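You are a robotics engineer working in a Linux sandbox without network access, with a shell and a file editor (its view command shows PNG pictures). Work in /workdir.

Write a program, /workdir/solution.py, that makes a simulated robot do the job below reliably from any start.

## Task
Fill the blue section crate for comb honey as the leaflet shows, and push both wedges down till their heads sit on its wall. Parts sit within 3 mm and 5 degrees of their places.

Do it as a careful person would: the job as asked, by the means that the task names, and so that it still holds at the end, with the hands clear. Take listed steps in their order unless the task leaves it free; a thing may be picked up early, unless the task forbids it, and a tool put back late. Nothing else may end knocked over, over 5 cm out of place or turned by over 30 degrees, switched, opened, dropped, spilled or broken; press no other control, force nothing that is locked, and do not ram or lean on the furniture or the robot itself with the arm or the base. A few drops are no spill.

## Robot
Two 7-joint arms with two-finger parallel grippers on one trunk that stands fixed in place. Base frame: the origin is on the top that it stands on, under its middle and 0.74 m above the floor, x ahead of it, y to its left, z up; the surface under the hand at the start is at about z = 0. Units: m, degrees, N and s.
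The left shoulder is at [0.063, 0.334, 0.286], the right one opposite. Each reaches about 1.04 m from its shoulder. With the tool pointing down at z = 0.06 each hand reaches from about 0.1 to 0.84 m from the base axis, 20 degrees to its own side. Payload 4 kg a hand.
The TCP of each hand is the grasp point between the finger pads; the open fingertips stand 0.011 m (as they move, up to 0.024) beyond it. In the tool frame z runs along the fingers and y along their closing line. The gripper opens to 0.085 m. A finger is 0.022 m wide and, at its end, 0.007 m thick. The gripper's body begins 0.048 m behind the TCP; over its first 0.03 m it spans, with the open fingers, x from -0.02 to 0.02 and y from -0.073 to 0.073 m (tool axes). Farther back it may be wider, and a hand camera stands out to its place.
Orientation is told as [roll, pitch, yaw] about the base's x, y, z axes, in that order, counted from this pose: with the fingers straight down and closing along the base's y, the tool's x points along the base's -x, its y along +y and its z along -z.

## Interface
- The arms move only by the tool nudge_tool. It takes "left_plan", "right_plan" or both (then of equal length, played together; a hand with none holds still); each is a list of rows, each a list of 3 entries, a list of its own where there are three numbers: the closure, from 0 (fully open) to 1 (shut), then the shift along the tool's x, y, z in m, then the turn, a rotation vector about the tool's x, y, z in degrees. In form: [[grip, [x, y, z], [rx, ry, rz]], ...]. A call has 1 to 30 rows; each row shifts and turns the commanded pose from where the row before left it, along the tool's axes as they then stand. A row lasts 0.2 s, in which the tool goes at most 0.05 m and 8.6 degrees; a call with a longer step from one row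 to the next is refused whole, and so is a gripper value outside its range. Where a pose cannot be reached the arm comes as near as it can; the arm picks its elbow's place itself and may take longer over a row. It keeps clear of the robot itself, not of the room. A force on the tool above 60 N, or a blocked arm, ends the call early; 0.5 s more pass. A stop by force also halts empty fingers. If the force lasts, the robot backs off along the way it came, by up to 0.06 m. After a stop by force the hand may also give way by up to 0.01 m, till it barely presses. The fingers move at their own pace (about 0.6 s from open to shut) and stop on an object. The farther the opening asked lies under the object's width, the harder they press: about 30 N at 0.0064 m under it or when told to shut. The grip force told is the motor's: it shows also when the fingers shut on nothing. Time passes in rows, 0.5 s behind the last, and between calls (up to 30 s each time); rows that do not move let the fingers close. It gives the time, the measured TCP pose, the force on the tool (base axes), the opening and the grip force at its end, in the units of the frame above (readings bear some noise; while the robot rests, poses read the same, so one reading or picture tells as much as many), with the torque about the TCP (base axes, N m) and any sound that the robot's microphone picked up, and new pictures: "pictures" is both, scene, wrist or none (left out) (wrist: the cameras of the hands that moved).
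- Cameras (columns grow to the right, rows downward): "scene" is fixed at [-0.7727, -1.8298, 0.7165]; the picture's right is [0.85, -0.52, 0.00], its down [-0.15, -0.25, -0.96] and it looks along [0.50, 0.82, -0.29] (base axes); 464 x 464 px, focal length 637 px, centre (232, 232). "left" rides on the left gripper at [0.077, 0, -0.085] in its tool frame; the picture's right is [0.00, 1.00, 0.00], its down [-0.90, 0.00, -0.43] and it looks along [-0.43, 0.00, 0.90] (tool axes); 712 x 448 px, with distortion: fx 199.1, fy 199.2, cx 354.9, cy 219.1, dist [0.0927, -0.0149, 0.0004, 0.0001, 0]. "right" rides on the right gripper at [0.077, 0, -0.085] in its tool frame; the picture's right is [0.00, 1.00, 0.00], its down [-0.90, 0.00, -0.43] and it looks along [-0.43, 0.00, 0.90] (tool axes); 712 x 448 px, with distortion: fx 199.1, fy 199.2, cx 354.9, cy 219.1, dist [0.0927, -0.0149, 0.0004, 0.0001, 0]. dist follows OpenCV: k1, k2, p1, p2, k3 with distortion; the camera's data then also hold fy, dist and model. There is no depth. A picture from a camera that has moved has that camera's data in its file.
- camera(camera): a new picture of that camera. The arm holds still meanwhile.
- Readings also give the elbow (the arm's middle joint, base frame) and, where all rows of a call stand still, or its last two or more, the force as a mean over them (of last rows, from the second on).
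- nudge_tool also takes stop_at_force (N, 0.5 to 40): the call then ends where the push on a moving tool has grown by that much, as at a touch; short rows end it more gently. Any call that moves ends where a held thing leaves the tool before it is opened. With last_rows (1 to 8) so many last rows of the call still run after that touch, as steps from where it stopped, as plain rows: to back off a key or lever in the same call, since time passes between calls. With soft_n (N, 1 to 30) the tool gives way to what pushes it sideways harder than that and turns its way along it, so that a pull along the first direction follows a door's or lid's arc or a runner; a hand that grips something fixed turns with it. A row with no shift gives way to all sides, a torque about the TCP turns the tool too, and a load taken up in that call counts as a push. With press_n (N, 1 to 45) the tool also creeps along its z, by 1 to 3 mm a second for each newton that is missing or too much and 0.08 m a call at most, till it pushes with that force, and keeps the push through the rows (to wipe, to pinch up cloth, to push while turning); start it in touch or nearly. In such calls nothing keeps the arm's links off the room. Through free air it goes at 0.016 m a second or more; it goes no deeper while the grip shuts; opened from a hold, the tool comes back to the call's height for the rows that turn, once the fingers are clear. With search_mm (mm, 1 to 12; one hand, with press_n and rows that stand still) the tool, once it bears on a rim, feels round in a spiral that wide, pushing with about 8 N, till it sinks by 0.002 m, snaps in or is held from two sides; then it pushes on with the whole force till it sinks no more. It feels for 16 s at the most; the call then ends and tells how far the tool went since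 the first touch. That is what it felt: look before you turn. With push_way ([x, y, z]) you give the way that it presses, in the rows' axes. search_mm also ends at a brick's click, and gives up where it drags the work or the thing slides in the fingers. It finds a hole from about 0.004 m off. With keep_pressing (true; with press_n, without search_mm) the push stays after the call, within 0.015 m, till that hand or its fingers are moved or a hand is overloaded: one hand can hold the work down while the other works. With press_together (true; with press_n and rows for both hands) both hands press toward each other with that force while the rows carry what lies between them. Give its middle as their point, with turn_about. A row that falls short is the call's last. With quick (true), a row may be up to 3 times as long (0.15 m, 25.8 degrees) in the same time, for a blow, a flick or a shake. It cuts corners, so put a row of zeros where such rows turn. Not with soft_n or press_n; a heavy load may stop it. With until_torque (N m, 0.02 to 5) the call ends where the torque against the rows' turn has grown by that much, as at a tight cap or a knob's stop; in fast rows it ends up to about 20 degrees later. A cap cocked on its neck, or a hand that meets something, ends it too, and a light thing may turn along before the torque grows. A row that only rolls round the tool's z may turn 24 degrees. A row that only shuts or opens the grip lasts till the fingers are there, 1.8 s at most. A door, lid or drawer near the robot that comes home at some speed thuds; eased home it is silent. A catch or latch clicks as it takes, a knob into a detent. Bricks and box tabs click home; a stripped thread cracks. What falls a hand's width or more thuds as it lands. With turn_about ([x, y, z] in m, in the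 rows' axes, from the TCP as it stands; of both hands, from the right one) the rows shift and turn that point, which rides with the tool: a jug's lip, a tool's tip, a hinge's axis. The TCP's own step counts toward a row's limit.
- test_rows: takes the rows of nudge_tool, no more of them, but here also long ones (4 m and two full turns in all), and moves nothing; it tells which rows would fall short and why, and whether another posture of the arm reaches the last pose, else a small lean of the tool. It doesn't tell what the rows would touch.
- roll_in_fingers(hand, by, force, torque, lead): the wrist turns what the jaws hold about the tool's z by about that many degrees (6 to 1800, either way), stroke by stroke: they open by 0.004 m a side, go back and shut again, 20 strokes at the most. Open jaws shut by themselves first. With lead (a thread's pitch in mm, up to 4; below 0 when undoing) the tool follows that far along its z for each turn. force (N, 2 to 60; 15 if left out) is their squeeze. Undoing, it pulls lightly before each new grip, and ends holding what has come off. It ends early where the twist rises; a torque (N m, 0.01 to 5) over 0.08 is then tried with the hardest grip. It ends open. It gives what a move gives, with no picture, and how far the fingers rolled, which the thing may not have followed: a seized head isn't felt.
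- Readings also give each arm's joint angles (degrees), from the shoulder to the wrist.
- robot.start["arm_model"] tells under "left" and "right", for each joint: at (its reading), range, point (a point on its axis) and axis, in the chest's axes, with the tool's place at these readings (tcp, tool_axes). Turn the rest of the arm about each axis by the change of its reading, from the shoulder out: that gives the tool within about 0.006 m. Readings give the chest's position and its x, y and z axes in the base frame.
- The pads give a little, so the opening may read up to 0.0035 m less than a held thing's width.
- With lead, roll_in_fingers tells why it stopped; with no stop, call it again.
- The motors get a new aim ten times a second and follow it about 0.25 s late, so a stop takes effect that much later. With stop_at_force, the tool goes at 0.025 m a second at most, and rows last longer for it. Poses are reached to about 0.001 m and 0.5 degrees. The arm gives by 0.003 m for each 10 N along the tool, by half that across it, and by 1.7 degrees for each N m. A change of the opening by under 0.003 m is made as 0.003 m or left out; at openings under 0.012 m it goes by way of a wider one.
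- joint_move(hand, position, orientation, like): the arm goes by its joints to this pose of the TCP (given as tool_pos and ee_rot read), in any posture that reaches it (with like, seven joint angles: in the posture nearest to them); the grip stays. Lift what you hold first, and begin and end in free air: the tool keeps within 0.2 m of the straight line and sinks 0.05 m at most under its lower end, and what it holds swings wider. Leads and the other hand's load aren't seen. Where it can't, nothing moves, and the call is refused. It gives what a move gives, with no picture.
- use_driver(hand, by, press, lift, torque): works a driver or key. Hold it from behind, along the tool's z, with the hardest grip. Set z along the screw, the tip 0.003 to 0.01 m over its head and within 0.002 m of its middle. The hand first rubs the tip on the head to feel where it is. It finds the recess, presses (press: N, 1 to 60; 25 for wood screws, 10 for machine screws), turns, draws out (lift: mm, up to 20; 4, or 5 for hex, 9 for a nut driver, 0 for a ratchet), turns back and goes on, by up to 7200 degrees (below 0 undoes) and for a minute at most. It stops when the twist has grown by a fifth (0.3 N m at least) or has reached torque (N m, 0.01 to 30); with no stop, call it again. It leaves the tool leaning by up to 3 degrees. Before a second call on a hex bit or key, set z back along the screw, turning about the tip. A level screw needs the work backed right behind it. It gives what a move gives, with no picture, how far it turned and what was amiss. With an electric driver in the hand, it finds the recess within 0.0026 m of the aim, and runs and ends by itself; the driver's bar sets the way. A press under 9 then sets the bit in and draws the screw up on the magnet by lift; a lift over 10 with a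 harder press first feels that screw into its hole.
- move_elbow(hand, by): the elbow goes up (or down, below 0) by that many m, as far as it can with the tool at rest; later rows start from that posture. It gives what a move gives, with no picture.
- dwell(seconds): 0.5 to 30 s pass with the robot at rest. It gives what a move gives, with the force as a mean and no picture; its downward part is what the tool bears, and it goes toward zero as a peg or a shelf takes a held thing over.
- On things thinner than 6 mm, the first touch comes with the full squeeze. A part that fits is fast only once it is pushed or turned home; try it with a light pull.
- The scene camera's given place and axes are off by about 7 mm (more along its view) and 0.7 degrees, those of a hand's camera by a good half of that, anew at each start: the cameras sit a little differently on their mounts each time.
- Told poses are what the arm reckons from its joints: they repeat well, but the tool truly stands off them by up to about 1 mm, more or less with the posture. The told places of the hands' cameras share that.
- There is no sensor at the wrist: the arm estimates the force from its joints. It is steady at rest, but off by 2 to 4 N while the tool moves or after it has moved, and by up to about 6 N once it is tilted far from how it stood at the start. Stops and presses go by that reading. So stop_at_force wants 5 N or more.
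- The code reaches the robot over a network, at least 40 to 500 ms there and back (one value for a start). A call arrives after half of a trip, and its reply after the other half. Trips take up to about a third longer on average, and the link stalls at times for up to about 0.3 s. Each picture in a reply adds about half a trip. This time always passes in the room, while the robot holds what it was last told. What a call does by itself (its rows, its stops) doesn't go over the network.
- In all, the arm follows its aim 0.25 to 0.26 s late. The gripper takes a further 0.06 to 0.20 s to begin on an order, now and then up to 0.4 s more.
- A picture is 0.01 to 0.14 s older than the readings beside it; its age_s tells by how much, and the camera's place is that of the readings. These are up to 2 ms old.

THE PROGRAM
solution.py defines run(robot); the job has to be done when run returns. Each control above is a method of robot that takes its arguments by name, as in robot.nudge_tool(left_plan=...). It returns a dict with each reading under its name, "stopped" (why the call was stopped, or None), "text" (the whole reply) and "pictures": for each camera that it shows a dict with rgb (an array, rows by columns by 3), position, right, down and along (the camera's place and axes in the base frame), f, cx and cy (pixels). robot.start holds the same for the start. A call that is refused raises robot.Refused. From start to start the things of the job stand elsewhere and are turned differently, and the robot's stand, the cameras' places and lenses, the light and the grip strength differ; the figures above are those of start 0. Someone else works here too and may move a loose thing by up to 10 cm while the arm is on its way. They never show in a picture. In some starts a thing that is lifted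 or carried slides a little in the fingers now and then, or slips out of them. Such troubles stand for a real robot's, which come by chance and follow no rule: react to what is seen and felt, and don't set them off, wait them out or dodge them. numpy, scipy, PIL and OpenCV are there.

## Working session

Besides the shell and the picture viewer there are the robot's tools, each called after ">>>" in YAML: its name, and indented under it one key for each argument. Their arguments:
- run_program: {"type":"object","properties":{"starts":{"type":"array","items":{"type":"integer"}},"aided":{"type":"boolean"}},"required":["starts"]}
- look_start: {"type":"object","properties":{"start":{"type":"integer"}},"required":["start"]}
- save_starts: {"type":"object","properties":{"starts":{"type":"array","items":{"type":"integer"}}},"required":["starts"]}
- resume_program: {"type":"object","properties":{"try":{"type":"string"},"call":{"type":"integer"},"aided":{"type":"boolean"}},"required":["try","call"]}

Start 0 reads:
time: 0.0
left_tool_pos: [0.4598, -0.004, 0.3686]
left_ee_rot: [0.0, 0.0, 0.0]
left_ft_force: [0.0, 0.0, 0.0]
left_moment: [0.0, 0.0, 0.0]
left_gripper_width: 0.0853
left_finger_force: 0.0
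left_joint angles: [33.9, 30.2, -11.8, 55.4, 5.9, 94.9, 136.4]
left_elbow: [0.2379, 0.217, 0.6502]
right_tool_pos: [0.064, -0.8021, 0.2889]
right_ee_rot: [0.1, 0.1, 0.1]
right_ft_force: [0.0, 0.0, 0.0]
right_moment: [0.0, 0.0, 0.0]
right_gripper_width: 0.0853
right_finger_force: 0.1
right_joint angles: [-79.2, 23.5, 15.8, 80.6, -6.3, 76.8, -84.7]
right_elbow: [0.086, -0.4969, 0.671]
chest position: [0.0, 0.0001, 0.2859]
chest axes: [[1.0, -0.0004, 0.0], [0.0004, 1.0, 0.0], [0.0, 0.0, 1.0]]
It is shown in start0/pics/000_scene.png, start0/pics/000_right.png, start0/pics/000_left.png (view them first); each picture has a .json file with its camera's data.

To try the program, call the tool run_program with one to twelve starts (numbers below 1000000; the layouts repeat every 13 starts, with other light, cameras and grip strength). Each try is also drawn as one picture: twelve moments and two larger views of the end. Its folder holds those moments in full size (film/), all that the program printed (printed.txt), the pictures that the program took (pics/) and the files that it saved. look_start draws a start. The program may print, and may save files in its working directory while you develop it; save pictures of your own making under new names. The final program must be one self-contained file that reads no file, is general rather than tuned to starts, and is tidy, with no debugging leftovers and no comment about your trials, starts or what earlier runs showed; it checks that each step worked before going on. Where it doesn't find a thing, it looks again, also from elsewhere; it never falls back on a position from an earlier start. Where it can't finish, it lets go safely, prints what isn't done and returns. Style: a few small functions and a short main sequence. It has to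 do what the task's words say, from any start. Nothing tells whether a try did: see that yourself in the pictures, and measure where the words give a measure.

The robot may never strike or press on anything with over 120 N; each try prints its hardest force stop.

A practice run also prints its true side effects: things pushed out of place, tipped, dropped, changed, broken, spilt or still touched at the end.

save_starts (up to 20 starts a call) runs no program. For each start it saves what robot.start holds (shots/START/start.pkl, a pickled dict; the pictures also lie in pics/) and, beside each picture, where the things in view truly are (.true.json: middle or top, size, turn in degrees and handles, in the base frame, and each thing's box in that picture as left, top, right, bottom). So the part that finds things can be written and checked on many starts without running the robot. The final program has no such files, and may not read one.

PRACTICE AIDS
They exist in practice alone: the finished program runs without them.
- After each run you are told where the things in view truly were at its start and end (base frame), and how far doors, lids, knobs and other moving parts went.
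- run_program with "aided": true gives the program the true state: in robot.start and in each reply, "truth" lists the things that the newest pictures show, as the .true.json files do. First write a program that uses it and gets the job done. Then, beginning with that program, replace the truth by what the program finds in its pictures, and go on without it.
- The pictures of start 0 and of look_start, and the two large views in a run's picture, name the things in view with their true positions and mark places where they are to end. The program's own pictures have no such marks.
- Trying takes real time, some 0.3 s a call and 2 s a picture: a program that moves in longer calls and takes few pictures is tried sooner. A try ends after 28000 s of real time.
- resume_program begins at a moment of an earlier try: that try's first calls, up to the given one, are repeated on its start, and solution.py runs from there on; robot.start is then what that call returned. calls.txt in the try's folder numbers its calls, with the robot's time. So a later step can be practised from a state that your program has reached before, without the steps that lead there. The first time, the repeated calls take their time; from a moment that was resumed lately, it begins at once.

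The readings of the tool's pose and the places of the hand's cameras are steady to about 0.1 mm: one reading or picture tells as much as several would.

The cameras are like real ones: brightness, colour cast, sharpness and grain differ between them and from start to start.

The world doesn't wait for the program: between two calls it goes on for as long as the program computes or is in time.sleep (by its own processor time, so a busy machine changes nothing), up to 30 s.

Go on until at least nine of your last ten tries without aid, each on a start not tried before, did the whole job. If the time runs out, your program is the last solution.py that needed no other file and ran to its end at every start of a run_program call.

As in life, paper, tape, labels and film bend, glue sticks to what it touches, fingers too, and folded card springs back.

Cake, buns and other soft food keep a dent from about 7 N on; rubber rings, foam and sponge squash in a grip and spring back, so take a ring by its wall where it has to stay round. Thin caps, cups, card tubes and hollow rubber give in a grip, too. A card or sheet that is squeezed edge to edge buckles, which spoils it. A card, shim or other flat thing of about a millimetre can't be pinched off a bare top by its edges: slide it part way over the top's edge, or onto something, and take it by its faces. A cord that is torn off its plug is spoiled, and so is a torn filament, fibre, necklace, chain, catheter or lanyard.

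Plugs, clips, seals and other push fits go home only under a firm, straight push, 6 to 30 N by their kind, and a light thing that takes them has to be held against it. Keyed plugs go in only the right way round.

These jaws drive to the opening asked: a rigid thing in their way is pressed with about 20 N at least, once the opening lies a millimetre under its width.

```bash
cd /workdir; ls -laR . | head -50; cat start0/pics/*.json; nproc; free -g; python3 -c "import cv2, scipy, numpy, sys; print(cv2.__version__, scipy.__version__, numpy.__version__, sys.version)"
```

```text
.:
total 16
drwxr-xr-x  4 agent agent 4096 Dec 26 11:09 .
drwxr-xr-x 22 root  root  4096 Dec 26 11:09 ..
drwxr-xr-x  2 agent agent 4096 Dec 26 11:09 pics
drwxr-xr-x  3 agent agent 4096 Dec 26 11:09 start0

./pics:
total 8
drwxr-xr-x 2 agent agent 4096 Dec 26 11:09 .
drwxr-xr-x 4 agent agent 4096 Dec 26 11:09 ..

./start0:
total 12
drwxr-xr-x 3 agent agent 4096 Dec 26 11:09 .
drwxr-xr-x 4 agent agent 4096 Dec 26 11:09 ..
drwxr-xr-x 2 agent agent 4096 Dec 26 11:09 pics

./start0/pics:
total 1196
drwxr-xr-x 2 agent agent   4096 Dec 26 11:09 .
drwxr-xr-x 3 agent agent   4096 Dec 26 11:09 ..
-rw-r--r-- 1 agent agent    273 Jan  1  1970 000_left.json
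-rw-r--r-- 1 agent agent 478005 Jan  1  1970 000_left.png
-rw-r--r-- 1 agent agent    274 Jan  1  1970 000_right.json
-rw-r--r-- 1 agent agent 386567 Jan  1  1970 000_right.png
-rw-r--r-- 1 agent agent    199 Jan  1  1970 000_scene.json
-rw-r--r-- 1 agent agent 334777 Jan  1  1970 000_scene.png
{"position": [0.3839, -0.0048, 0.4538], "right": [-0.0016, 1.0, -0.0001], "down": [0.902, 0.0016, 0.4318], "along": [0.4318, 0.0006, -0.902], "f": 199.1, "cx": 354.9, "cy": 219.1, "fy": 199.2, "dist": [0.0927, -0.0149, 0.0004, 0.0001, 0], "model": "radial", "age_s": 0.025}{"position": [-0.0118, -0.8025, 0.3732], "right": [-0.0041, 1.0, 0.0015], "down": [0.9031, 0.003, 0.4296], "along": [0.4296, 0.0031, -0.9031], "f": 199.1, "cx": 354.9, "cy": 219.1, "fy": 199.2, "dist": [0.0927, -0.0149, 0.0004, 0.0001, 0], "model": "radial", "age_s": 0.037}{"position": [-0.7727, -1.8298, 0.7165], "right": [0.8515, -0.5243, 0.0], "down": [-0.1513, -0.2457, -0.9575], "along": [0.502, 0.8153, -0.2885], "f": 637.4, "cx": 232.0, "cy": 232.0, "age_s": 0.063}2
               total        used        free      shared  buff/cache   available
Mem:               3           0           3           0           0           3
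Swap:              0           0           0
4.12.0 1.16.1 2.3.5 3.13.15 (main, Aug  5 2026, 12:25:43) [GCC 15.3.0]
```

View /workdir/start0/pics/000_scene.png

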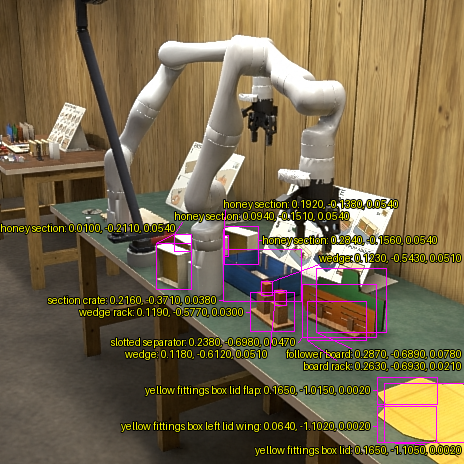

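View /workdir/start0/pics/000_left.png

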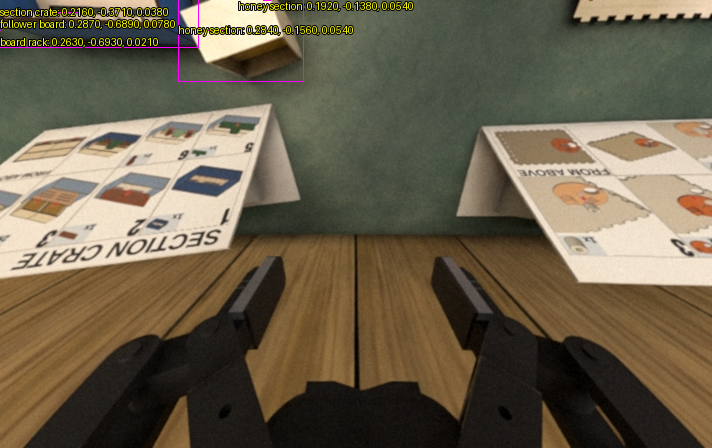

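View /workdir/start0/pics/000_right.png

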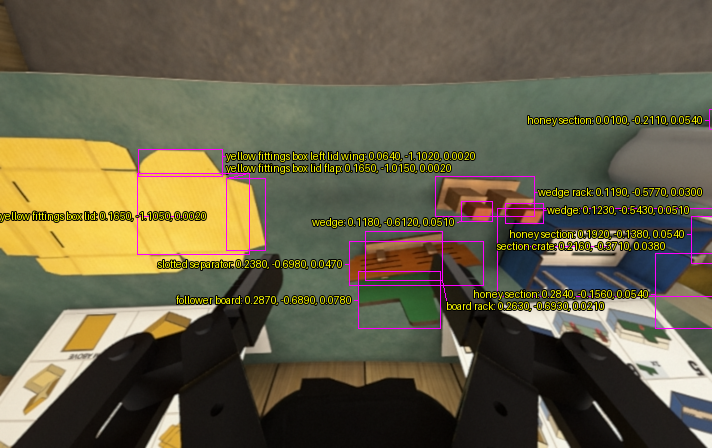

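>>> save_starts:
  starts: [0,1,2,3,4,5,6,7,8,9,10,11,12]

```text
shots/0: start.pkl, pics/000_scene.true.json, pics/000_right.true.json, pics/000_left.true.json
shots/1: start.pkl, pics/000_scene.true.json, pics/000_right.true.json, pics/000_left.true.json
shots/2: start.pkl, pics/000_scene.true.json, pics/000_right.true.json, pics/000_left.true.json
shots/3: start.pkl, pics/000_scene.true.json, pics/000_right.true.json, pics/000_left.true.json
shots/4: start.pkl, pics/000_scene.true.json, pics/000_right.true.json, pics/000_left.true.json
shots/5: start.pkl, pics/000_scene.true.json, pics/000_right.true.json, pics/000_left.true.json
shots/6: start.pkl, pics/000_scene.true.json, pics/000_right.true.json, pics/000_left.true.json
start 7: the simulator could not run this start; take another
shots/8: start.pkl, pics/000_scene.true.json, pics/000_right.true.json, pics/000_left.true.json
shots/9: start.pkl, pics/000_scene.true.json, pics/000_right.true.json, pics/000_left.true.json
shots/10: start.pkl, pics/000_scene.true.json, pics/000_right.true.json, pics/000_left.true.json
shots/11: start.pkl, pics/000_scene.true.json, pics/000_right.true.json, pics/000_left.true.json
shots/12: start.pkl, pics/000_scene.true.json, pics/000_right.true.json, pics/000_left.true.json
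```

```bash
cd /workdir; ls shots/0 shots/0/pics; cat shots/0/pics/000_scene.true.json; echo; python3 -c "
import pickle
d=pickle.load(open('shots/0/start.pkl','rb'))
for k,v in d.items():
    if k=='pictures':
        for c,p in v.items(): print(c,{a:(b if a!='rgb' else b.shape) for a,b in p.items()})
    else: print(k,v)
"
```

```text
shots/0:
pics
start.pkl

shots/0/pics:
000_left.json
000_left.png
000_left.true.json
000_right.json
000_right.png
000_right.true.json
000_scene.json
000_scene.png
000_scene.true.json
{"time_s": 0.0, "things": [{"name": "section crate", "centre": [0.216, -0.371, 0.038], "size": [0.228, 0.133, 0.075], "yaw": 90.0, "tilt": 0, "foot_top_z": [0.0, 0.075], "box": [223, 249, 301, 301]}, {"name": "slotted separator", "centre": [0.238, -0.698, 0.047], "size": [0.236, 0.003, 0.074], "yaw": -80.0, "tilt": 0, "foot_top_z": [0.01, 0.084], "box": [302, 284, 376, 337]}, {"name": "honey section", "centre": [0.01, -0.211, 0.054], "size": [0.108, 0.048, 0.108], "yaw": -78.0, "tilt": 0, "foot_top_z": [0.0, 0.108], "box": [156, 243, 191, 289]}, {"name": "honey section", "centre": [0.094, -0.151, 0.054], "size": [0.108, 0.048, 0.108], "yaw": -90.0, "tilt": 0, "foot_top_z": [0.0, 0.108], "box": [174, 234, 191, 251]}, {"name": "honey section", "centre": [0.192, -0.138, 0.054], "size": [0.108, 0.048, 0.108], "yaw": -95.0, "tilt": 0, "foot_top_z": [0.0, 0.108], "box": [223, 235, 228, 256]}, {"name": "honey section", "centre": [0.284, -0.156, 0.054], "size": [0.108, 0.048, 0.108], "yaw": -74.0, "tilt": 0, "foot_top_z": [0.0, 0.108], "box": [224, 226, 258, 264]}, {"name": "follower board", "centre": [0.287, -0.689, 0.078], "size": [0.216, 0.01, 0.135], "yaw": -80.0, "tilt": 0, "foot_top_z": [0.01, 0.145], "box": [316, 268, 386, 332]}, {"name": "wedge", "centre":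 [0.123, -0.543, 0.051], "size": [0.024, 0.02, 0.082], "yaw": -93.0, "tilt": 0, "foot_top_z": [0.01, 0.092], "box": [261, 281, 272, 295]}, {"name": "wedge", "centre": [0.118, -0.612, 0.051], "size": [0.024, 0.02, 0.082], "yaw": -93.0, "tilt": 0, "foot_top_z": [0.01, 0.092], "box": [274, 290, 286, 305]}, {"name": "wedge rack", "centre": [0.119, -0.577, 0.03], "size": [0.13, 0.06, 0.06], "yaw": -93.0, "tilt": 0, "foot_top_z": [0.0, 0.06], "box": [250, 292, 294, 331]}, {"name": "board rack", "centre": [0.263, -0.693, 0.021], "size": [0.16, 0.1, 0.042], "yaw": -80.0, "tilt": 0, "foot_top_z": [0.0, 0.042], "box": [307, 301, 366, 340]}, {"name": "yellow fittings box lid flap", "centre": [0.165, -1.015, 0.002], "handles": [[0.165, -1.002, 0.002]], "moves": "turns", "axis": [1.0, 0.0, 0.0], "pivot": [0.165, -1.034, 0.002], "now": 0.0, "shut_open": [90.0, 0.0], "box": [377, 377, 437, 404]}, {"name": "yellow fittings box left lid wing", "centre": [0.064, -1.102, 0.002], "handles": [[0.051, -1.091, 0.002]], "moves": "turns", "axis": [0.0, 1.0, 0.0], "pivot": [0.083, -1.105, 0.002], "now": 0.0, "shut_open": [90.0, 0.0], "box": [377, 406, 436, 442]}, {"name": "yellow fittings box lid", "centre": [0.165, -1.105, 0.002], "moves": "turns", "axis": [1.0, 0.0, 0.0], "pivot": [0.165, -1.177, 0.002], "now": 0.0, "shut_open": [90.0, 0.0], "box": [384, 383, 464, 442]}]}
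stopped None
text time: 0.0
left_tool_pos: [0.4598, -0.004, 0.3686]
left_ee_rot: [0.0, 0.0, 0.0]
left_ft_force: [0.0, 0.0, 0.0]
left_moment: [0.0, 0.0, 0.0]
left_gripper_width: 0.0853
left_finger_force: 0.0
left_joint angles: [33.9, 30.2, -11.8, 55.4, 5.9, 94.9, 136.4]
left_elbow: [0.2379, 0.217, 0.6502]
right_tool_pos: [0.064, -0.8021, 0.2889]
right_ee_rot: [0.1, 0.1, 0.1]
right_ft_force: [0.0, 0.0, 0.0]
right_moment: [0.0, 0.0, 0.0]
right_gripper_width: 0.0853
right_finger_force: 0.1
right_joint angles: [-79.2, 23.5, 15.8, 80.6, -6.3, 76.8, -84.7]
right_elbow: [0.086, -0.4969, 0.671]
chest position: [0.0, 0.0001, 0.2859]
chest axes: [[1.0, -0.0004, 0.0], [0.0004, 1.0, 0.0], [0.0, 0.0, 1.0]]
time 0.0
left_tool_pos [0.4598, -0.004, 0.3686]
left_ee_rot [0.0, 0.0, 0.0]
left_ft_force [0.0, 0.0, 0.0]
left_moment [0.0, 0.0, 0.0]
left_gripper_width 0.0853
left_finger_force 0.0
left_joint angles [33.9, 30.2, -11.8, 55.4, 5.9, 94.9, 136.4]
left_elbow [0.2379, 0.217, 0.6502]
right_tool_pos [0.064, -0.8021, 0.2889]
right_ee_rot [0.1, 0.1, 0.1]
right_ft_force [0.0, 0.0, 0.0]
right_moment [0.0, 0.0, 0.0]
right_gripper_width 0.0853
right_finger_force 0.1
right_joint angles [-79.2, 23.5, 15.8, 80.6, -6.3, 76.8, -84.7]
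right_elbow [0.086, -0.4969, 0.671]
chest position [0.0, 0.0001, 0.2859]
chest axes [[1.0, -0.0004, 0.0], [0.0004, 1.0, 0.0], [0.0, 0.0, 1.0]]
scene {'position': array([-0.7727, -1.8298,  0.7165]), 'right': array([ 0.8515, -0.5243,  0.    ]), 'down': array([-0.1513, -0.2457, -0.9575]), 'along': array([ 0.502 ,  0.8153, -0.2885]), 'f': 637.4, 'cx': 232.0, 'cy': 232.0, 'age_s': 0.063, 'rgb': (464, 464, 3)}
right {'position': array([-0.0118, -0.8025,  0.3732]), 'right': array([-0.0041,  1.    ,  0.0015]), 'down': array([0.9031, 0.003 , 0.4296]), 'along': array([ 0.4296,  0.0031, -0.9031]), 'f': 199.1, 'cx': 354.9, 'cy': 219.1, 'fy': 199.2, 'dist': array([ 0.0927, -0.0149,  0.0004,  0.0001,  0.    ]), 'model': 'radial', 'age_s': 0.037, 'rgb': (448, 712, 3)}
left {'position': array([ 0.3839, -0.0048,  0.4538]), 'right': array([-1.6e-03,  1.0e+00, -1.0e-04]), 'down': array([0.902 , 0.0016, 0.4318]), 'along': array([ 4.318e-01,  6.000e-04, -9.020e-01]), 'f': 199.1, 'cx': 354.9, 'cy': 219.1, 'fy': 199.2, 'dist': array([ 0.0927, -0.0149,  0.0004,  0.0001,  0.    ]), 'model': 'radial', 'age_s': 0.025, 'rgb': (448, 712, 3)}
arm_model {'left': {'at': [33.91, 30.17, -11.78, 55.39, 5.9, 94.9, 136.37], 'range': [[-175.0, 175.0], [-126.0, 126.0], [-175.0, 175.0], [2.0, 145.0], [-175.0, 175.0], [-117.0, 117.0], [-175.0, 175.0]], 'point': [[0.06, 0.33, -0.1283], [0.063, 0.3345, 0.0], [0.1543, 0.2808, 0.1819], [0.2376, 0.2172, 0.3644], [0.3835, 0.0694, 0.383], [0.4598, -0.0036, 0.3922], [0.4597, -0.0038, 0.2247]], 'axis': [[0.0, 0.0, -1.0], [0.5579, 0.8299, 0.0], [0.4171, -0.2804, 0.8645], [0.6927, 0.7139, -0.1026], [0.7212, -0.6874, 0.086], [0.69, 0.7238, -0.0002], [0.0002, -0.0005, -1.0]], 'slides': [False, False, False, False, False, False, False], 'tcp': [0.4598, -0.0038, 0.0827], 'tool_axes':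 [[-1.0, -0.0001, -0.0002], [-0.0001, 1.0, -0.0005], [0.0002, -0.0005, -1.0]]}, 'right': {'at': [-79.18, 23.47, 15.83, 80.64, -6.25, 76.82, -84.66], 'range': [[-175.0, 175.0], [-126.0, 126.0], [-175.0, 175.0], [2.0, 145.0], [-175.0, 175.0], [-117.0, 117.0], [-175.0, 175.0]], 'point': [[0.06, -0.33, -0.1283], [0.0547, -0.331, 0.0], [0.0642, -0.4145, 0.193], [0.0862, -0.4972, 0.3853], [0.0741, -0.6997, 0.3369], [0.0649, -0.8024, 0.3127], [0.0646, -0.8022, 0.1452]], 'axis': [[0.0, 0.0, 1.0], [0.9822, 0.1878, 0.0], [-0.0748, 0.3912, -0.9173], [0.992, -0.0651, -0.1086], [0.0887, 0.9694, 0.2289], [0.9959, -0.0905, -0.0026], [0.0025, -0.0011, 1.0]], 'slides': [False, False, False, False, False, False, False], 'tcp': [0.0643, -0.8021, 0.0032], 'tool_axes': [[-1.0, -0.0026, 0.0025], [-0.0026, 1.0, 0.0011], [-0.0025, 0.0011, -1.0]]}}
```

```bash
cd /workdir; cat > truth.py <<'E'
import json,glob,sys
for s in sys.argv[1:]:
    seen={}
    for c in ['scene','left','right']:
        try: d=json.load(open(f'shots/{s}/pics/000_{c}.true.json'))
        except Exception as e: continue
        for t in d['things']:
            seen.setdefault((t['name'],tuple(t['centre'])),[t,[]])[1].append(c)
    import pickle
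    st=pickle.load(open(f'shots/{s}/start.pkl','rb'))
    print('==',s,st['left_tool_pos'],st['left_ee_rot'],st['right_tool_pos'],st['right_ee_rot'],st['pictures']['scene']['position'])
    for k,(t,c) in sorted(seen.items()):
        print('  ',t['name'],t['centre'],t.get('size'),t.get('yaw'),t.get('tilt'),c)
E
python3 truth.py 0 1 2 3 4 5 6 8 9 10 11 12
```

```text
== 0 [0.4598, -0.004, 0.3686] [0.0, 0.0, 0.0] [0.064, -0.8021, 0.2889] [0.1, 0.1, 0.1] [-0.7727 -1.8298  0.7165]
   board rack [0.263, -0.693, 0.021] [0.16, 0.1, 0.042] -80.0 0 ['scene', 'left', 'right']
   follower board [0.287, -0.689, 0.078] [0.216, 0.01, 0.135] -80.0 0 ['scene', 'left', 'right']
   honey section [0.01, -0.211, 0.054] [0.108, 0.048, 0.108] -78.0 0 ['scene', 'left', 'right']
   honey section [0.094, -0.151, 0.054] [0.108, 0.048, 0.108] -90.0 0 ['scene', 'left', 'right']
   honey section [0.192, -0.138, 0.054] [0.108, 0.048, 0.108] -95.0 0 ['scene', 'left', 'right']
   honey section [0.284, -0.156, 0.054] [0.108, 0.048, 0.108] -74.0 0 ['scene', 'left', 'right']
   section crate [0.216, -0.371, 0.038] [0.228, 0.133, 0.075] 90.0 0 ['scene', 'left', 'right']
   slotted separator [0.238, -0.698, 0.047] [0.236, 0.003, 0.074] -80.0 0 ['scene', 'left', 'right']
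   wedge [0.118, -0.612, 0.051] [0.024, 0.02, 0.082] -93.0 0 ['scene', 'left', 'right']
   wedge [0.123, -0.543, 0.051] [0.024, 0.02, 0.082] -93.0 0 ['scene', 'left', 'right']
   wedge rack [0.119, -0.577, 0.03] [0.13, 0.06, 0.06] -93.0 0 ['scene', 'left', 'right']
   yellow fittings box left lid wing [0.064, -1.102, 0.002] None None None ['scene', 'left', 'right']
   yellow fittings box lid [0.165, -1.105, 0.002] None None None ['scene', 'left', 'right']
   yellow fittings box lid flap [0.165, -1.015, 0.002] None None None ['scene', 'left', 'right']
== 1 [0.4695, 0.4155, 0.3577] [0.1, 0.0, -0.1] [0.3754, -0.0257, 0.3309] [0.0, 0.0, 0.0] [-0.126  -0.0955  1.0528]
   board rack [0.205, -0.204, 0.021] [0.16, 0.1, 0.042] -74.0 0 ['scene', 'left', 'right']
   follower board [0.229, -0.198, 0.078] [0.216, 0.01, 0.135] -74.0 0 ['scene', 'left', 'right']
   honey section [-0.001, 0.095, 0.054] [0.108, 0.048, 0.108] -6.0 0 ['scene', 'left', 'right']
   honey section [0.04, 0.224, 0.054] [0.108, 0.048, 0.108] -6.0 0 ['scene', 'left', 'right']
   honey section [0.217, 0.392, 0.054] [0.108, 0.048, 0.108] 63.0 0 ['scene', 'left', 'right']
   honey section [0.23, 0.269, 0.054] [0.108, 0.048, 0.108] 8.0 0 ['scene', 'left', 'right']
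   section crate [0.162, 0.058, 0.038] [0.228, 0.133, 0.075] -90.0 0 ['scene', 'left', 'right']
   section crate leaflet [0.424, 0.104, 0.133] [0.42, 0.193, 0.265] -85.0 0 ['scene', 'left', 'right']
   slotted separator [0.18, -0.211, 0.047] [0.236, 0.003, 0.074] -74.0 0 ['scene', 'left', 'right']
   wedge [0.002, -0.212, 0.051] [0.024, 0.02, 0.082] -112.0 0 ['scene', 'left', 'right']
   wedge [0.028, -0.147, 0.051] [0.024, 0.02, 0.082] -112.0 0 ['scene', 'left', 'right']
== 2 [0.4092, 0.4755, 0.3569] [0.0, 0.0, 0.0] [0.3689, 0.0747, 0.3654] [0.1, -0.1, 0.0] [ 0.9618 -0.0509  0.5615]
   follower board [0.128, 0.807, 0.078] [0.216, 0.01, 0.135] 86.0 0 ['scene', 'left', 'right']
   honey section [0.054, 0.167, 0.054] [0.108, 0.048, 0.108] -30.0 0 ['scene', 'left', 'right']
   honey section [0.196, 0.231, 0.054] [0.108, 0.048, 0.108] 89.0 0 ['scene', 'left', 'right']
   honey section [0.344, 0.485, 0.054] [0.108, 0.048, 0.108] -107.0 0 ['scene', 'left', 'right']
   honey section [0.35, 0.272, 0.054] [0.108, 0.048, 0.108] -47.0 0 ['scene', 'left', 'right']
   scrap tray [0.275, -0.105, 0.015] [0.13, 0.13, 0.03] 90.0 0 ['scene', 'left', 'right']
   section crate [0.215, 0.462, 0.038] [0.228, 0.133, 0.075] 91.0 0 ['scene', 'left', 'right']
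   slotted separator [0.178, 0.804, 0.047] [0.236, 0.003, 0.074] 86.0 0 ['scene', 'left', 'right']
   wedge [0.366, 0.649, 0.051] [0.024, 0.02, 0.082] 86.0 0 ['scene', 'left', 'right']
   wedge [0.371, 0.718, 0.051] [0.024, 0.02, 0.082] 86.0 0 ['scene', 'left', 'right']
   wedge rack [0.371, 0.683, 0.03] [0.13, 0.06, 0.06] 86.0 0 ['scene', 'left', 'right']
== 3 [0.459, -0.0232, 0.3672] [0.0, 0.0, 0.1] [0.4443, -0.6101, 0.2694] [0.0, 0.0, 0.0] [-0.1027 -0.0444  0.8014]
   board rack [0.203, 0.001, 0.021] [0.16, 0.1, 0.042] 81.0 0 ['scene', 'left', 'right']
   follower board [0.178, 0.005, 0.078] [0.216, 0.01, 0.135] 81.0 0 ['scene', 'left', 'right']
   honey section [0.049, -0.482, 0.054] [0.108, 0.048, 0.108] -82.0 0 ['scene', 'left', 'right']
   honey section [0.108, -0.637, 0.054] [0.108, 0.048, 0.108] -72.0 0 ['scene', 'left', 'right']
   honey section [0.293, -0.519, 0.054] [0.108, 0.048, 0.108] 173.0 0 ['scene', 'left', 'right']
   honey section [0.373, -0.312, 0.054] [0.108, 0.048, 0.108] 42.0 0 ['scene', 'left', 'right']
   scrap tray [0.275, -0.905, 0.015] [0.13, 0.13, 0.03] 90.0 0 ['scene', 'left', 'right']
   section crate [0.201, -0.294, 0.038] [0.228, 0.133, 0.075] 88.0 0 ['scene', 'left', 'right']
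   slotted separator [0.228, -0.003, 0.047] [0.236, 0.003, 0.074] 81.0 0 ['scene', 'left', 'right']
   wedge [0.372, -0.008, 0.051] [0.024, 0.02, 0.082] 91.0 0 ['scene', 'left', 'right']
   wedge [0.373, -0.078, 0.051] [0.024, 0.02, 0.082] 91.0 0 ['scene', 'left', 'right']
   wedge rack [0.375, -0.043, 0.03] [0.13, 0.06, 0.06] 91.0 0 ['scene', 'left', 'right']
== 4 [0.3701, -0.0717, 0.3462] [0.0, -0.1, 0.1] [0.4595, -0.5771, 0.2935] [0.0, 0.0, 0.1] [ 2.0743 -2.1938  0.9906]
   board rack [0.156, -0.054, 0.021] [0.16, 0.1, 0.042] 71.0 0 ['scene', 'left', 'right']
   follower board [0.132, -0.046, 0.078] [0.216, 0.01, 0.135] 71.0 0 ['scene', 'left', 'right']
   honey section [0.067, -0.468, 0.054] [0.108, 0.048, 0.108] 73.0 0 ['scene', 'left', 'right']
   honey section [0.21, -0.562, 0.054] [0.108, 0.048, 0.108] 3.0 0 ['scene', 'left', 'right']
   honey section [0.362, -0.285, 0.054] [0.108, 0.048, 0.108] -43.0 0 ['scene', 'left', 'right']
   honey section [0.372, -0.55, 0.054] [0.108, 0.048, 0.108] 75.0 0 ['scene', 'left', 'right']
   section crate [0.207, -0.338, 0.038] [0.228, 0.133, 0.075] 93.0 0 ['scene', 'left', 'right']
   slotted separator [0.18, -0.062, 0.047] [0.236, 0.003, 0.074] 71.0 0 ['scene', 'left', 'right']
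   wedge [0.319, -0.106, 0.051] [0.024, 0.02, 0.082] 58.0 0 ['scene', 'left', 'right']
   wedge [0.355, -0.046, 0.051] [0.024, 0.02, 0.082] 58.0 0 ['scene', 'left', 'right']
   wedge rack [0.339, -0.077, 0.03] [0.13, 0.06, 0.06] 58.0 0 ['scene', 'left', 'right']
== 5 [0.4006, 0.4883, 0.3055] [0.0, 0.0, 0.1] [0.4988, -0.3354, 0.2459] [0.0, 0.0, 0.0] [1.7412 0.6675 0.4363]
   board rack [0.606, 0.51, 0.021] [0.16, 0.1, 0.042] 59.0 0 ['scene', 'left', 'right']
   follower board [0.585, 0.523, 0.078] [0.216, 0.01, 0.135] 59.0 0 ['scene', 'left', 'right']
   honey section [0.351, 0.063, 0.054] [0.108, 0.048, 0.108] -137.0 0 ['scene', 'left', 'right']
   honey section [0.385, 0.25, 0.054] [0.108, 0.048, 0.108] 70.0 0 ['scene', 'left', 'right']
   honey section [0.418, -0.05, 0.054] [0.108, 0.048, 0.108] 71.0 0 ['scene', 'left', 'right']
   honey section [0.508, 0.347, 0.054] [0.108, 0.048, 0.108] 131.0 0 ['scene', 'left', 'right']
   section crate [0.587, 0.178, 0.038] [0.228, 0.133, 0.075] 44.0 0 ['scene', 'left', 'right']
   section crate leaflet [0.332, 0.579, 0.133] [0.42, 0.193, 0.265] 47.0 0 ['scene', 'left', 'right']
   slotted separator [0.628, 0.498, 0.047] [0.236, 0.003, 0.074] 59.0 0 ['scene', 'left', 'right']
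   wedge [0.635, 0.372, 0.051] [0.024, 0.02, 0.082] 30.0 0 ['scene', 'left', 'right']
   wedge [0.696, 0.408, 0.051] [0.024, 0.02, 0.082] 30.0 0 ['scene', 'left', 'right']
   wedge rack [0.667, 0.388, 0.03] [0.13, 0.06, 0.06] 30.0 0 ['scene', 'left', 'right']
== 6 [0.4428, 0.4444, 0.2774] [0.0, 0.0, 0.0] [0.3759, 0.0078, 0.3519] [0.0, 0.0, 0.0] [-0.6667  0.9173  0.7242]
   board rack [0.285, -0.193, 0.021] [0.16, 0.1, 0.042] -105.0 0 ['scene', 'left', 'right']
   follower board [0.309, -0.199, 0.078] [0.216, 0.01, 0.135] -105.0 0 ['scene', 'left', 'right']
   honey section [0.062, 0.108, 0.054] [0.108, 0.048, 0.108] -170.0 0 ['scene', 'left', 'right']
   honey section [0.087, 0.209, 0.054] [0.108, 0.048, 0.108] 35.0 0 ['scene', 'left', 'right']
   honey section [0.191, 0.349, 0.054] [0.108, 0.048, 0.108] -53.0 0 ['scene', 'left', 'right']
   honey section [0.323, 0.332, 0.054] [0.108, 0.048, 0.108] -155.0 0 ['scene', 'left', 'right']
   section crate [0.267, 0.078, 0.038] [0.228, 0.133, 0.075] 112.0 0 ['scene', 'left', 'right']
   section crate leaflet [0.52, 0.054, 0.133] [0.42, 0.193, 0.265] -89.0 0 ['scene', 'left', 'right']
   slotted separator [0.261, -0.186, 0.047] [0.236, 0.003, 0.074] -105.0 0 ['scene', 'left', 'right']
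   wedge [0.099, -0.057, 0.051] [0.024, 0.02, 0.082] -96.0 0 ['scene', 'left', 'right']
   wedge [0.105, 0.013, 0.051] [0.024, 0.02, 0.082] -96.0 0 ['scene', 'left', 'right']
   wedge rack [0.1, -0.022, 0.03] [0.13, 0.06, 0.06] -96.0 0 ['scene', 'left', 'right']
== 8 [0.1691, 0.6627, 0.3198] [0.0, 0.0, 0.0] [0.3763, 0.0037, 0.353] [0.0, 0.0, 0.0] [0.6687 1.2619 0.4659]
   board rack [0.112, 0.801, 0.021] [0.16, 0.1, 0.042] 90.0 0 ['scene', 'left', 'right']
   follower board [0.087, 0.801, 0.078] [0.216, 0.01, 0.135] 90.0 0 ['scene', 'left', 'right']
   honey section [0.009, 0.49, 0.054] [0.108, 0.048, 0.108] 91.0 0 ['scene', 'left', 'right']
   honey section [0.013, 0.204, 0.054] [0.108, 0.048, 0.108] 90.0 0 ['scene', 'left', 'right']
   honey section [0.255, 0.283, 0.054] [0.108, 0.048, 0.108] 81.0 0 ['scene', 'left', 'right']
   honey section [0.326, 0.46, 0.054] [0.108, 0.048, 0.108] -67.0 0 ['scene', 'left', 'right']
   scrap tray [0.225, -0.055, 0.015] [0.13, 0.13, 0.03] 90.0 0 ['scene', 'left', 'right']
   section crate [0.167, 0.547, 0.038] [0.228, 0.133, 0.075] 86.0 0 ['scene', 'left', 'right']
   section crate leaflet [-0.159, 0.593, 0.133] [0.42, 0.193, 0.265] 88.0 0 ['scene', 'left', 'right']
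   slotted separator [0.137, 0.801, 0.047] [0.236, 0.003, 0.074] 90.0 0 ['scene', 'left', 'right']
   wedge [0.339, 0.685, 0.051] [0.024, 0.02, 0.082] 90.0 0 ['scene', 'left', 'right']
   wedge [0.34, 0.755, 0.051] [0.024, 0.02, 0.082] 90.0 0 ['scene', 'left', 'right']
   wedge rack [0.341, 0.72, 0.03] [0.13, 0.06, 0.06] 90.0 0 ['scene', 'left', 'right']
== 9 [0.536, -0.0868, 0.2611] [0.0, 0.0, 0.0] [0.4183, -0.575, 0.3187] [0.0, 0.0, 0.0] [ 0.5531 -0.1142  1.0476]
   follower board [0.118, -0.038, 0.078] [0.216, 0.01, 0.135] 87.0 0 ['scene', 'left', 'right']
   honey section [0.069, -0.461, 0.054] [0.108, 0.048, 0.108] 45.0 0 ['scene', 'left', 'right']
   honey section [0.083, -0.575, 0.054] [0.108, 0.048, 0.108] 160.0 0 ['scene', 'left', 'right']
   honey section [0.269, -0.461, 0.054] [0.108, 0.048, 0.108] 69.0 0 ['scene', 'left', 'right']
   honey section [0.363, -0.463, 0.054] [0.108, 0.048, 0.108] 96.0 0 ['scene', 'left', 'right']
   section crate [0.248, -0.282, 0.038] [0.228, 0.133, 0.075] -173.0 0 ['scene', 'left', 'right']
   slotted separator [0.168, -0.041, 0.047] [0.236, 0.003, 0.074] 87.0 0 ['scene', 'left', 'right']
   wedge [0.27, -0.069, 0.051] [0.024, 0.02, 0.082] 100.0 0 ['scene', 'left', 'right']
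   wedge [0.282, -0.138, 0.051] [0.024, 0.02, 0.082] 100.0 0 ['scene', 'left', 'right']
   wedge rack [0.278, -0.104, 0.03] [0.13, 0.06, 0.06] 100.0 0 ['scene', 'left', 'right']
== 10 [0.0641, 0.8014, 0.2957] [0.0, 0.1, 0.0] [0.3752, 0.0241, 0.2997] [0.0, 0.0, 0.1] [0.5166 1.2265 0.5186]
   board rack [0.09, 0.731, 0.021] [0.16, 0.1, 0.042] 112.0 0 ['scene', 'left', 'right']
   follower board [0.067, 0.722, 0.078] [0.216, 0.01, 0.135] 112.0 0 ['scene', 'left', 'right']
   honey section [0.028, 0.215, 0.054] [0.108, 0.048, 0.108] -141.0 0 ['scene', 'left', 'right']
   honey section [0.161, 0.224, 0.054] [0.108, 0.048, 0.108] 98.0 0 ['scene', 'left', 'right']
   honey section [0.22, 0.379, 0.054] [0.108, 0.048, 0.108] 19.0 0 ['scene', 'left', 'right']
   honey section [0.338, 0.195, 0.054] [0.108, 0.048, 0.108] 90.0 0 ['scene', 'left', 'right']
   scrap tray [0.225, -0.155, 0.015] [0.13, 0.13, 0.03] 90.0 0 ['scene', 'left', 'right']
   section crate [0.197, 0.516, 0.038] [0.228, 0.133, 0.075] 176.0 0 ['scene', 'left', 'right']
   slotted separator [0.113, 0.74, 0.047] [0.236, 0.003, 0.074] 112.0 0 ['scene', 'left', 'right']
   wedge [0.244, 0.752, 0.051] [0.024, 0.02, 0.082] 106.0 0 ['scene', 'left', 'right']
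   wedge [0.264, 0.685, 0.051] [0.024, 0.02, 0.082] 106.0 0 ['scene', 'left', 'right']
   wedge rack [0.256, 0.719, 0.03] [0.13, 0.06, 0.06] 106.0 0 ['scene', 'left', 'right']
   yellow fittings box lid flap [0.185, 1.064, 0.002] None None None ['scene', 'left', 'right']
== 11 [0.3601, 0.5552, 0.3528] [0.0, 0.0, 0.0] [0.3728, 0.0497, 0.2715] [0.1, 0.0, -0.1] [0.6333 0.2522 1.0013]
   board rack [0.214, 0.563, 0.021] [0.16, 0.1, 0.042] 105.0 0 ['scene', 'left', 'right']
   follower board [0.19, 0.556, 0.078] [0.216, 0.01, 0.135] 105.0 0 ['scene', 'left', 'right']
   honey section [0.077, 0.192, 0.054] [0.108, 0.048, 0.108] -54.0 0 ['scene', 'left', 'right']
   honey section [0.229, 0.026, 0.054] [0.108, 0.048, 0.108] 105.0 0 ['scene', 'left', 'right']
   honey section [0.389, 0.331, 0.054] [0.108, 0.048, 0.108] 22.0 0 ['scene', 'left', 'right']
   honey section [0.396, 0.171, 0.054] [0.108, 0.048, 0.108] 99.0 0 ['scene', 'left', 'right']
   section crate [0.223, 0.246, 0.038] [0.228, 0.133, 0.075] 87.0 0 ['scene', 'left', 'right']
   slotted separator [0.238, 0.569, 0.047] [0.236, 0.003, 0.074] 105.0 0 ['scene', 'left', 'right']
   wedge [0.344, 0.434, 0.051] [0.024, 0.02, 0.082] 89.0 0 ['scene', 'left', 'right']
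   wedge [0.345, 0.504, 0.051] [0.024, 0.02, 0.082] 89.0 0 ['scene', 'left', 'right']
   wedge rack [0.347, 0.469, 0.03] [0.13, 0.06, 0.06] 89.0 0 ['scene', 'left', 'right']
== 12 [0.4583, -0.0306, 0.3687] [-0.1, 0.0, -0.1] [0.3654, -0.5539, 0.3681] [0.1, 0.0, 0.1] [-0.1507 -0.666   1.1362]
   board rack [0.222, -0.698, 0.021] [0.16, 0.1, 0.042] -63.0 0 ['scene', 'left', 'right']
   follower board [0.244, -0.687, 0.078] [0.216, 0.01, 0.135] -63.0 0 ['scene', 'left', 'right']
   honey section [0.004, -0.205, 0.054] [0.108, 0.048, 0.108] -132.0 0 ['scene', 'left', 'right']
   honey section [0.032, -0.501, 0.054] [0.108, 0.048, 0.108] -33.0 0 ['scene', 'left', 'right']
   honey section [0.132, -0.161, 0.054] [0.108, 0.048, 0.108] -102.0 0 ['scene', 'left', 'right']
   honey section [0.238, -0.29, 0.054] [0.108, 0.048, 0.108] -116.0 0 ['scene', 'left', 'right']
   section crate [0.275, -0.481, 0.038] [0.228, 0.133, 0.075] -177.0 0 ['scene', 'left', 'right']
   section crate leaflet [0.514, -0.385, 0.133] [0.42, 0.193, 0.265] -87.0 0 ['scene', 'left', 'right']
   slotted separator [0.199, -0.71, 0.047] [0.236, 0.003, 0.074] -63.0 0 ['scene', 'left', 'right']
   wedge [0.049, -0.745, 0.051] [0.024, 0.02, 0.082] -93.0 0 ['scene', 'left', 'right']
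   wedge [0.053, -0.675, 0.051] [0.024, 0.02, 0.082] -93.0 0 ['scene', 'left', 'right']
```

```bash
cd /workdir; python3 -c "
import cv2,numpy as np
S=[0,1,2,3,4,5,6,8,9,10,11,12]
ims=[cv2.imread(f'shots/{s}/pics/000_scene.png') for s in S]
cv2.imwrite('pics/scenes.png',np.vstack([np.hstack(ims[i*4:i*4+4]) for i in range(3)]))
"
```

```text
(no output)
```

View /workdir/pics/scenes.png

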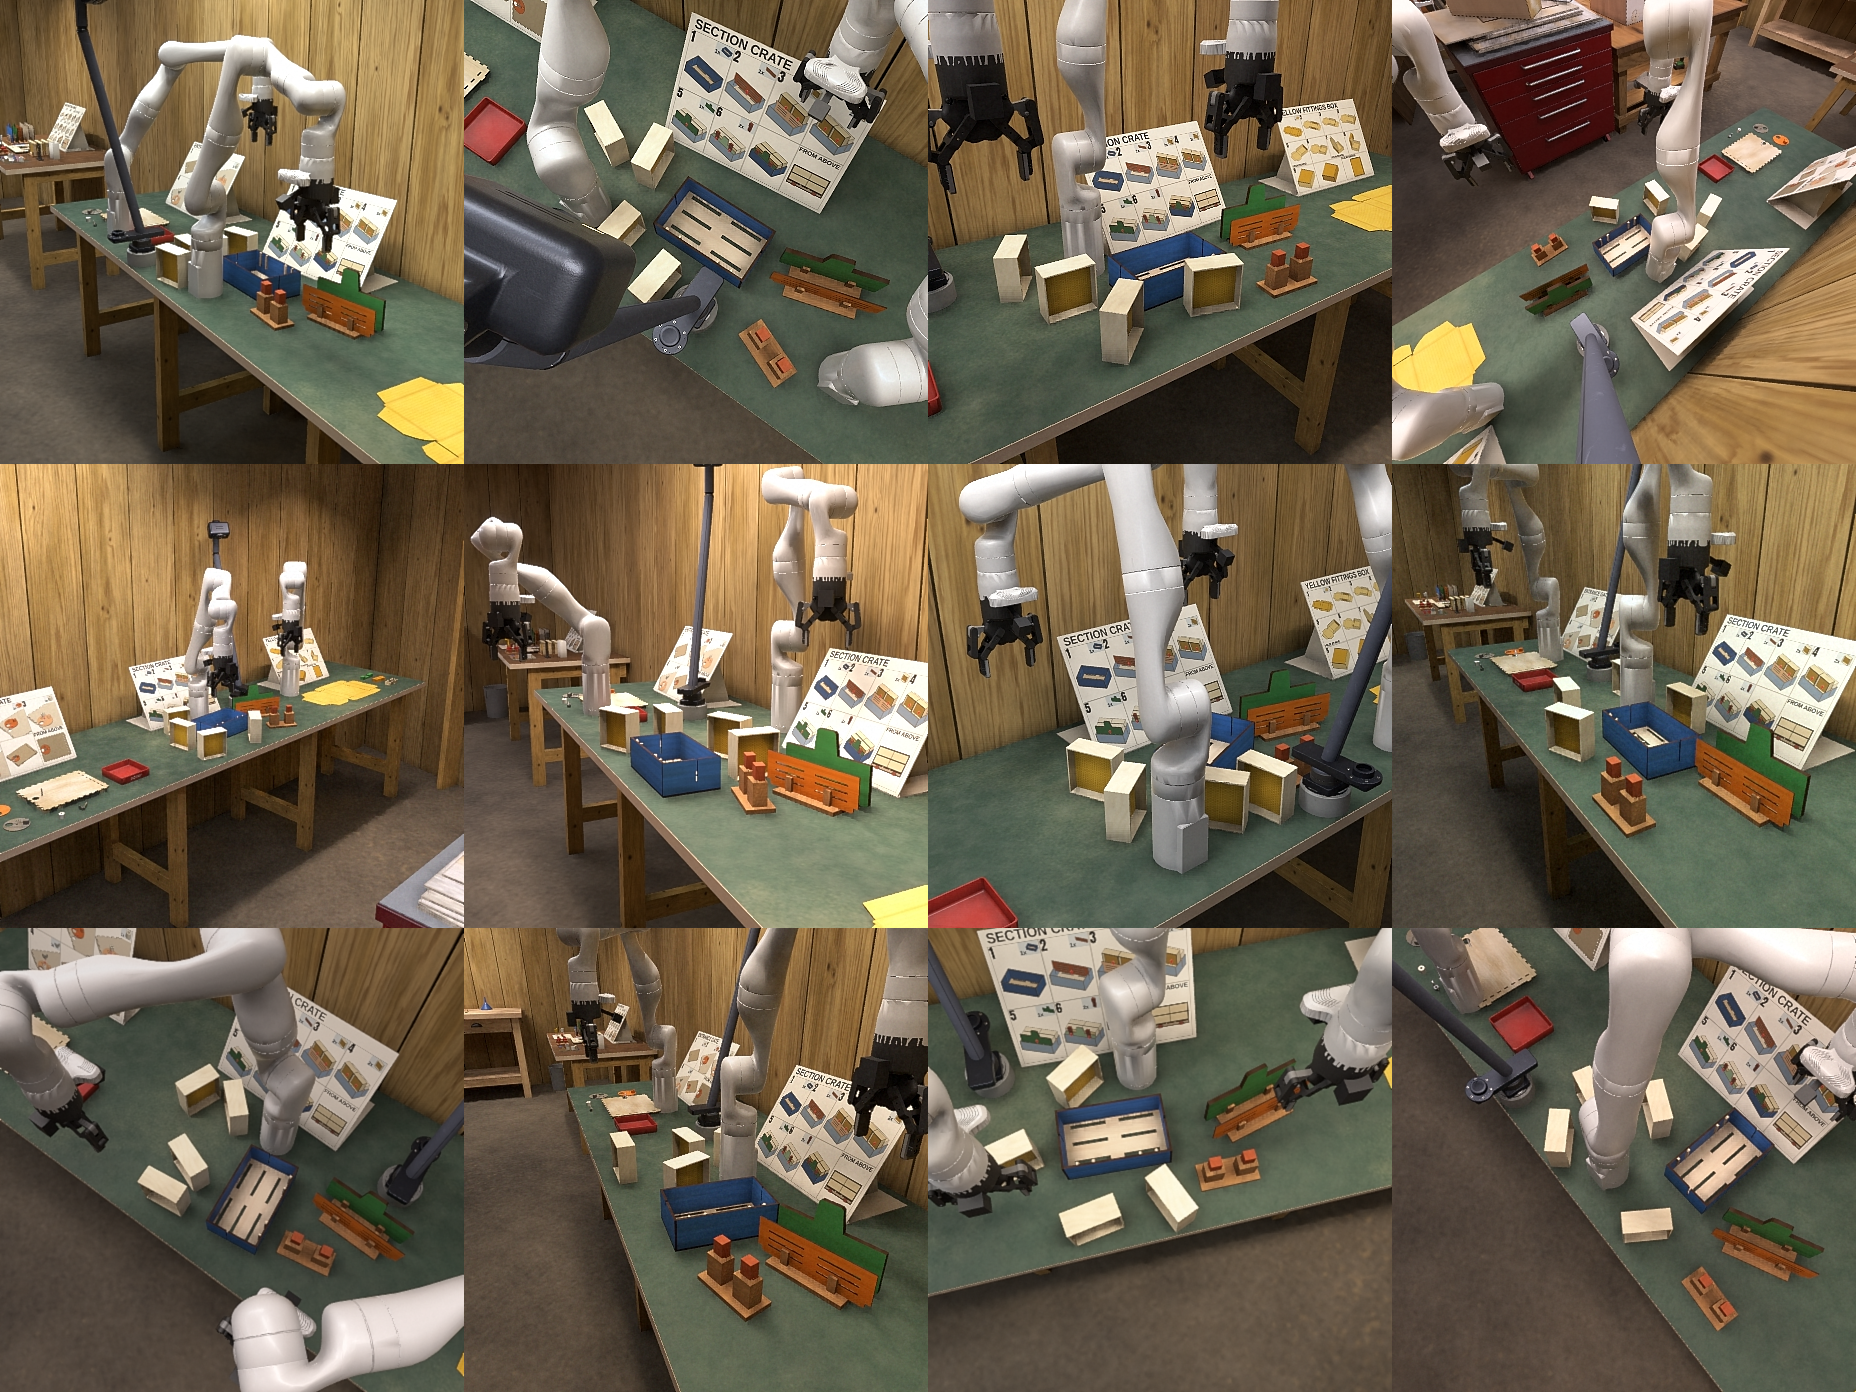

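>>> look_start:
  start: 1

```text
time: 0.0
left_tool_pos: [0.4695, 0.4155, 0.3577]
left_ee_rot: [0.1, 0.0, -0.1]
left_ft_force: [0.0, 0.0, 0.0]
left_moment: [0.0, 0.0, 0.0]
left_gripper_width: 0.0851
left_finger_force: 0.0
left_joint angles: [34.1, 23.1, 70.1, 81.9, -21.5, 89.7, -145.4]
left_elbow: [0.206, 0.242, 0.6709]
right_tool_pos: [0.3754, -0.0257, 0.3309]
right_ee_rot: [0.0, 0.0, 0.0]
right_ft_force: [0.0, 0.0, 0.0]
right_moment: [0.0, 0.0, 0.0]
right_gripper_width: 0.0851
right_finger_force: 0.0
right_joint angles: [41.4, 17.7, -3.5, 80.8, 1.1, 81.5, 135.1]
right_elbow: [0.1588, -0.25, 0.6871]
chest position: [0.0, -0.0, 0.2857]
chest axes: [[1.0, -0.0004, 0.0], [0.0004, 1.0, 0.0], [0.0, 0.0, 1.0]]
pictures: runs/002_start1/pics/000_scene.png, runs/002_start1/pics/000_right.png, runs/002_start1/pics/000_left.png
```

```bash
cd /workdir; python3 -c "
import cv2,numpy as np
S=[0,1,2,3,4,5,6,8,9,10,11,12]
H=dict(zip(S,'right left left right right left left left right left left right'.split()))
ims=[cv2.imread(f'shots/{s}/pics/000_{H[s]}.png') for s in S]
cv2.imwrite('pics/wr.png',np.vstack([np.hstack(ims[i*3:i*3+3]) for i in range(4)]))
"
```

```text
(no output)
```

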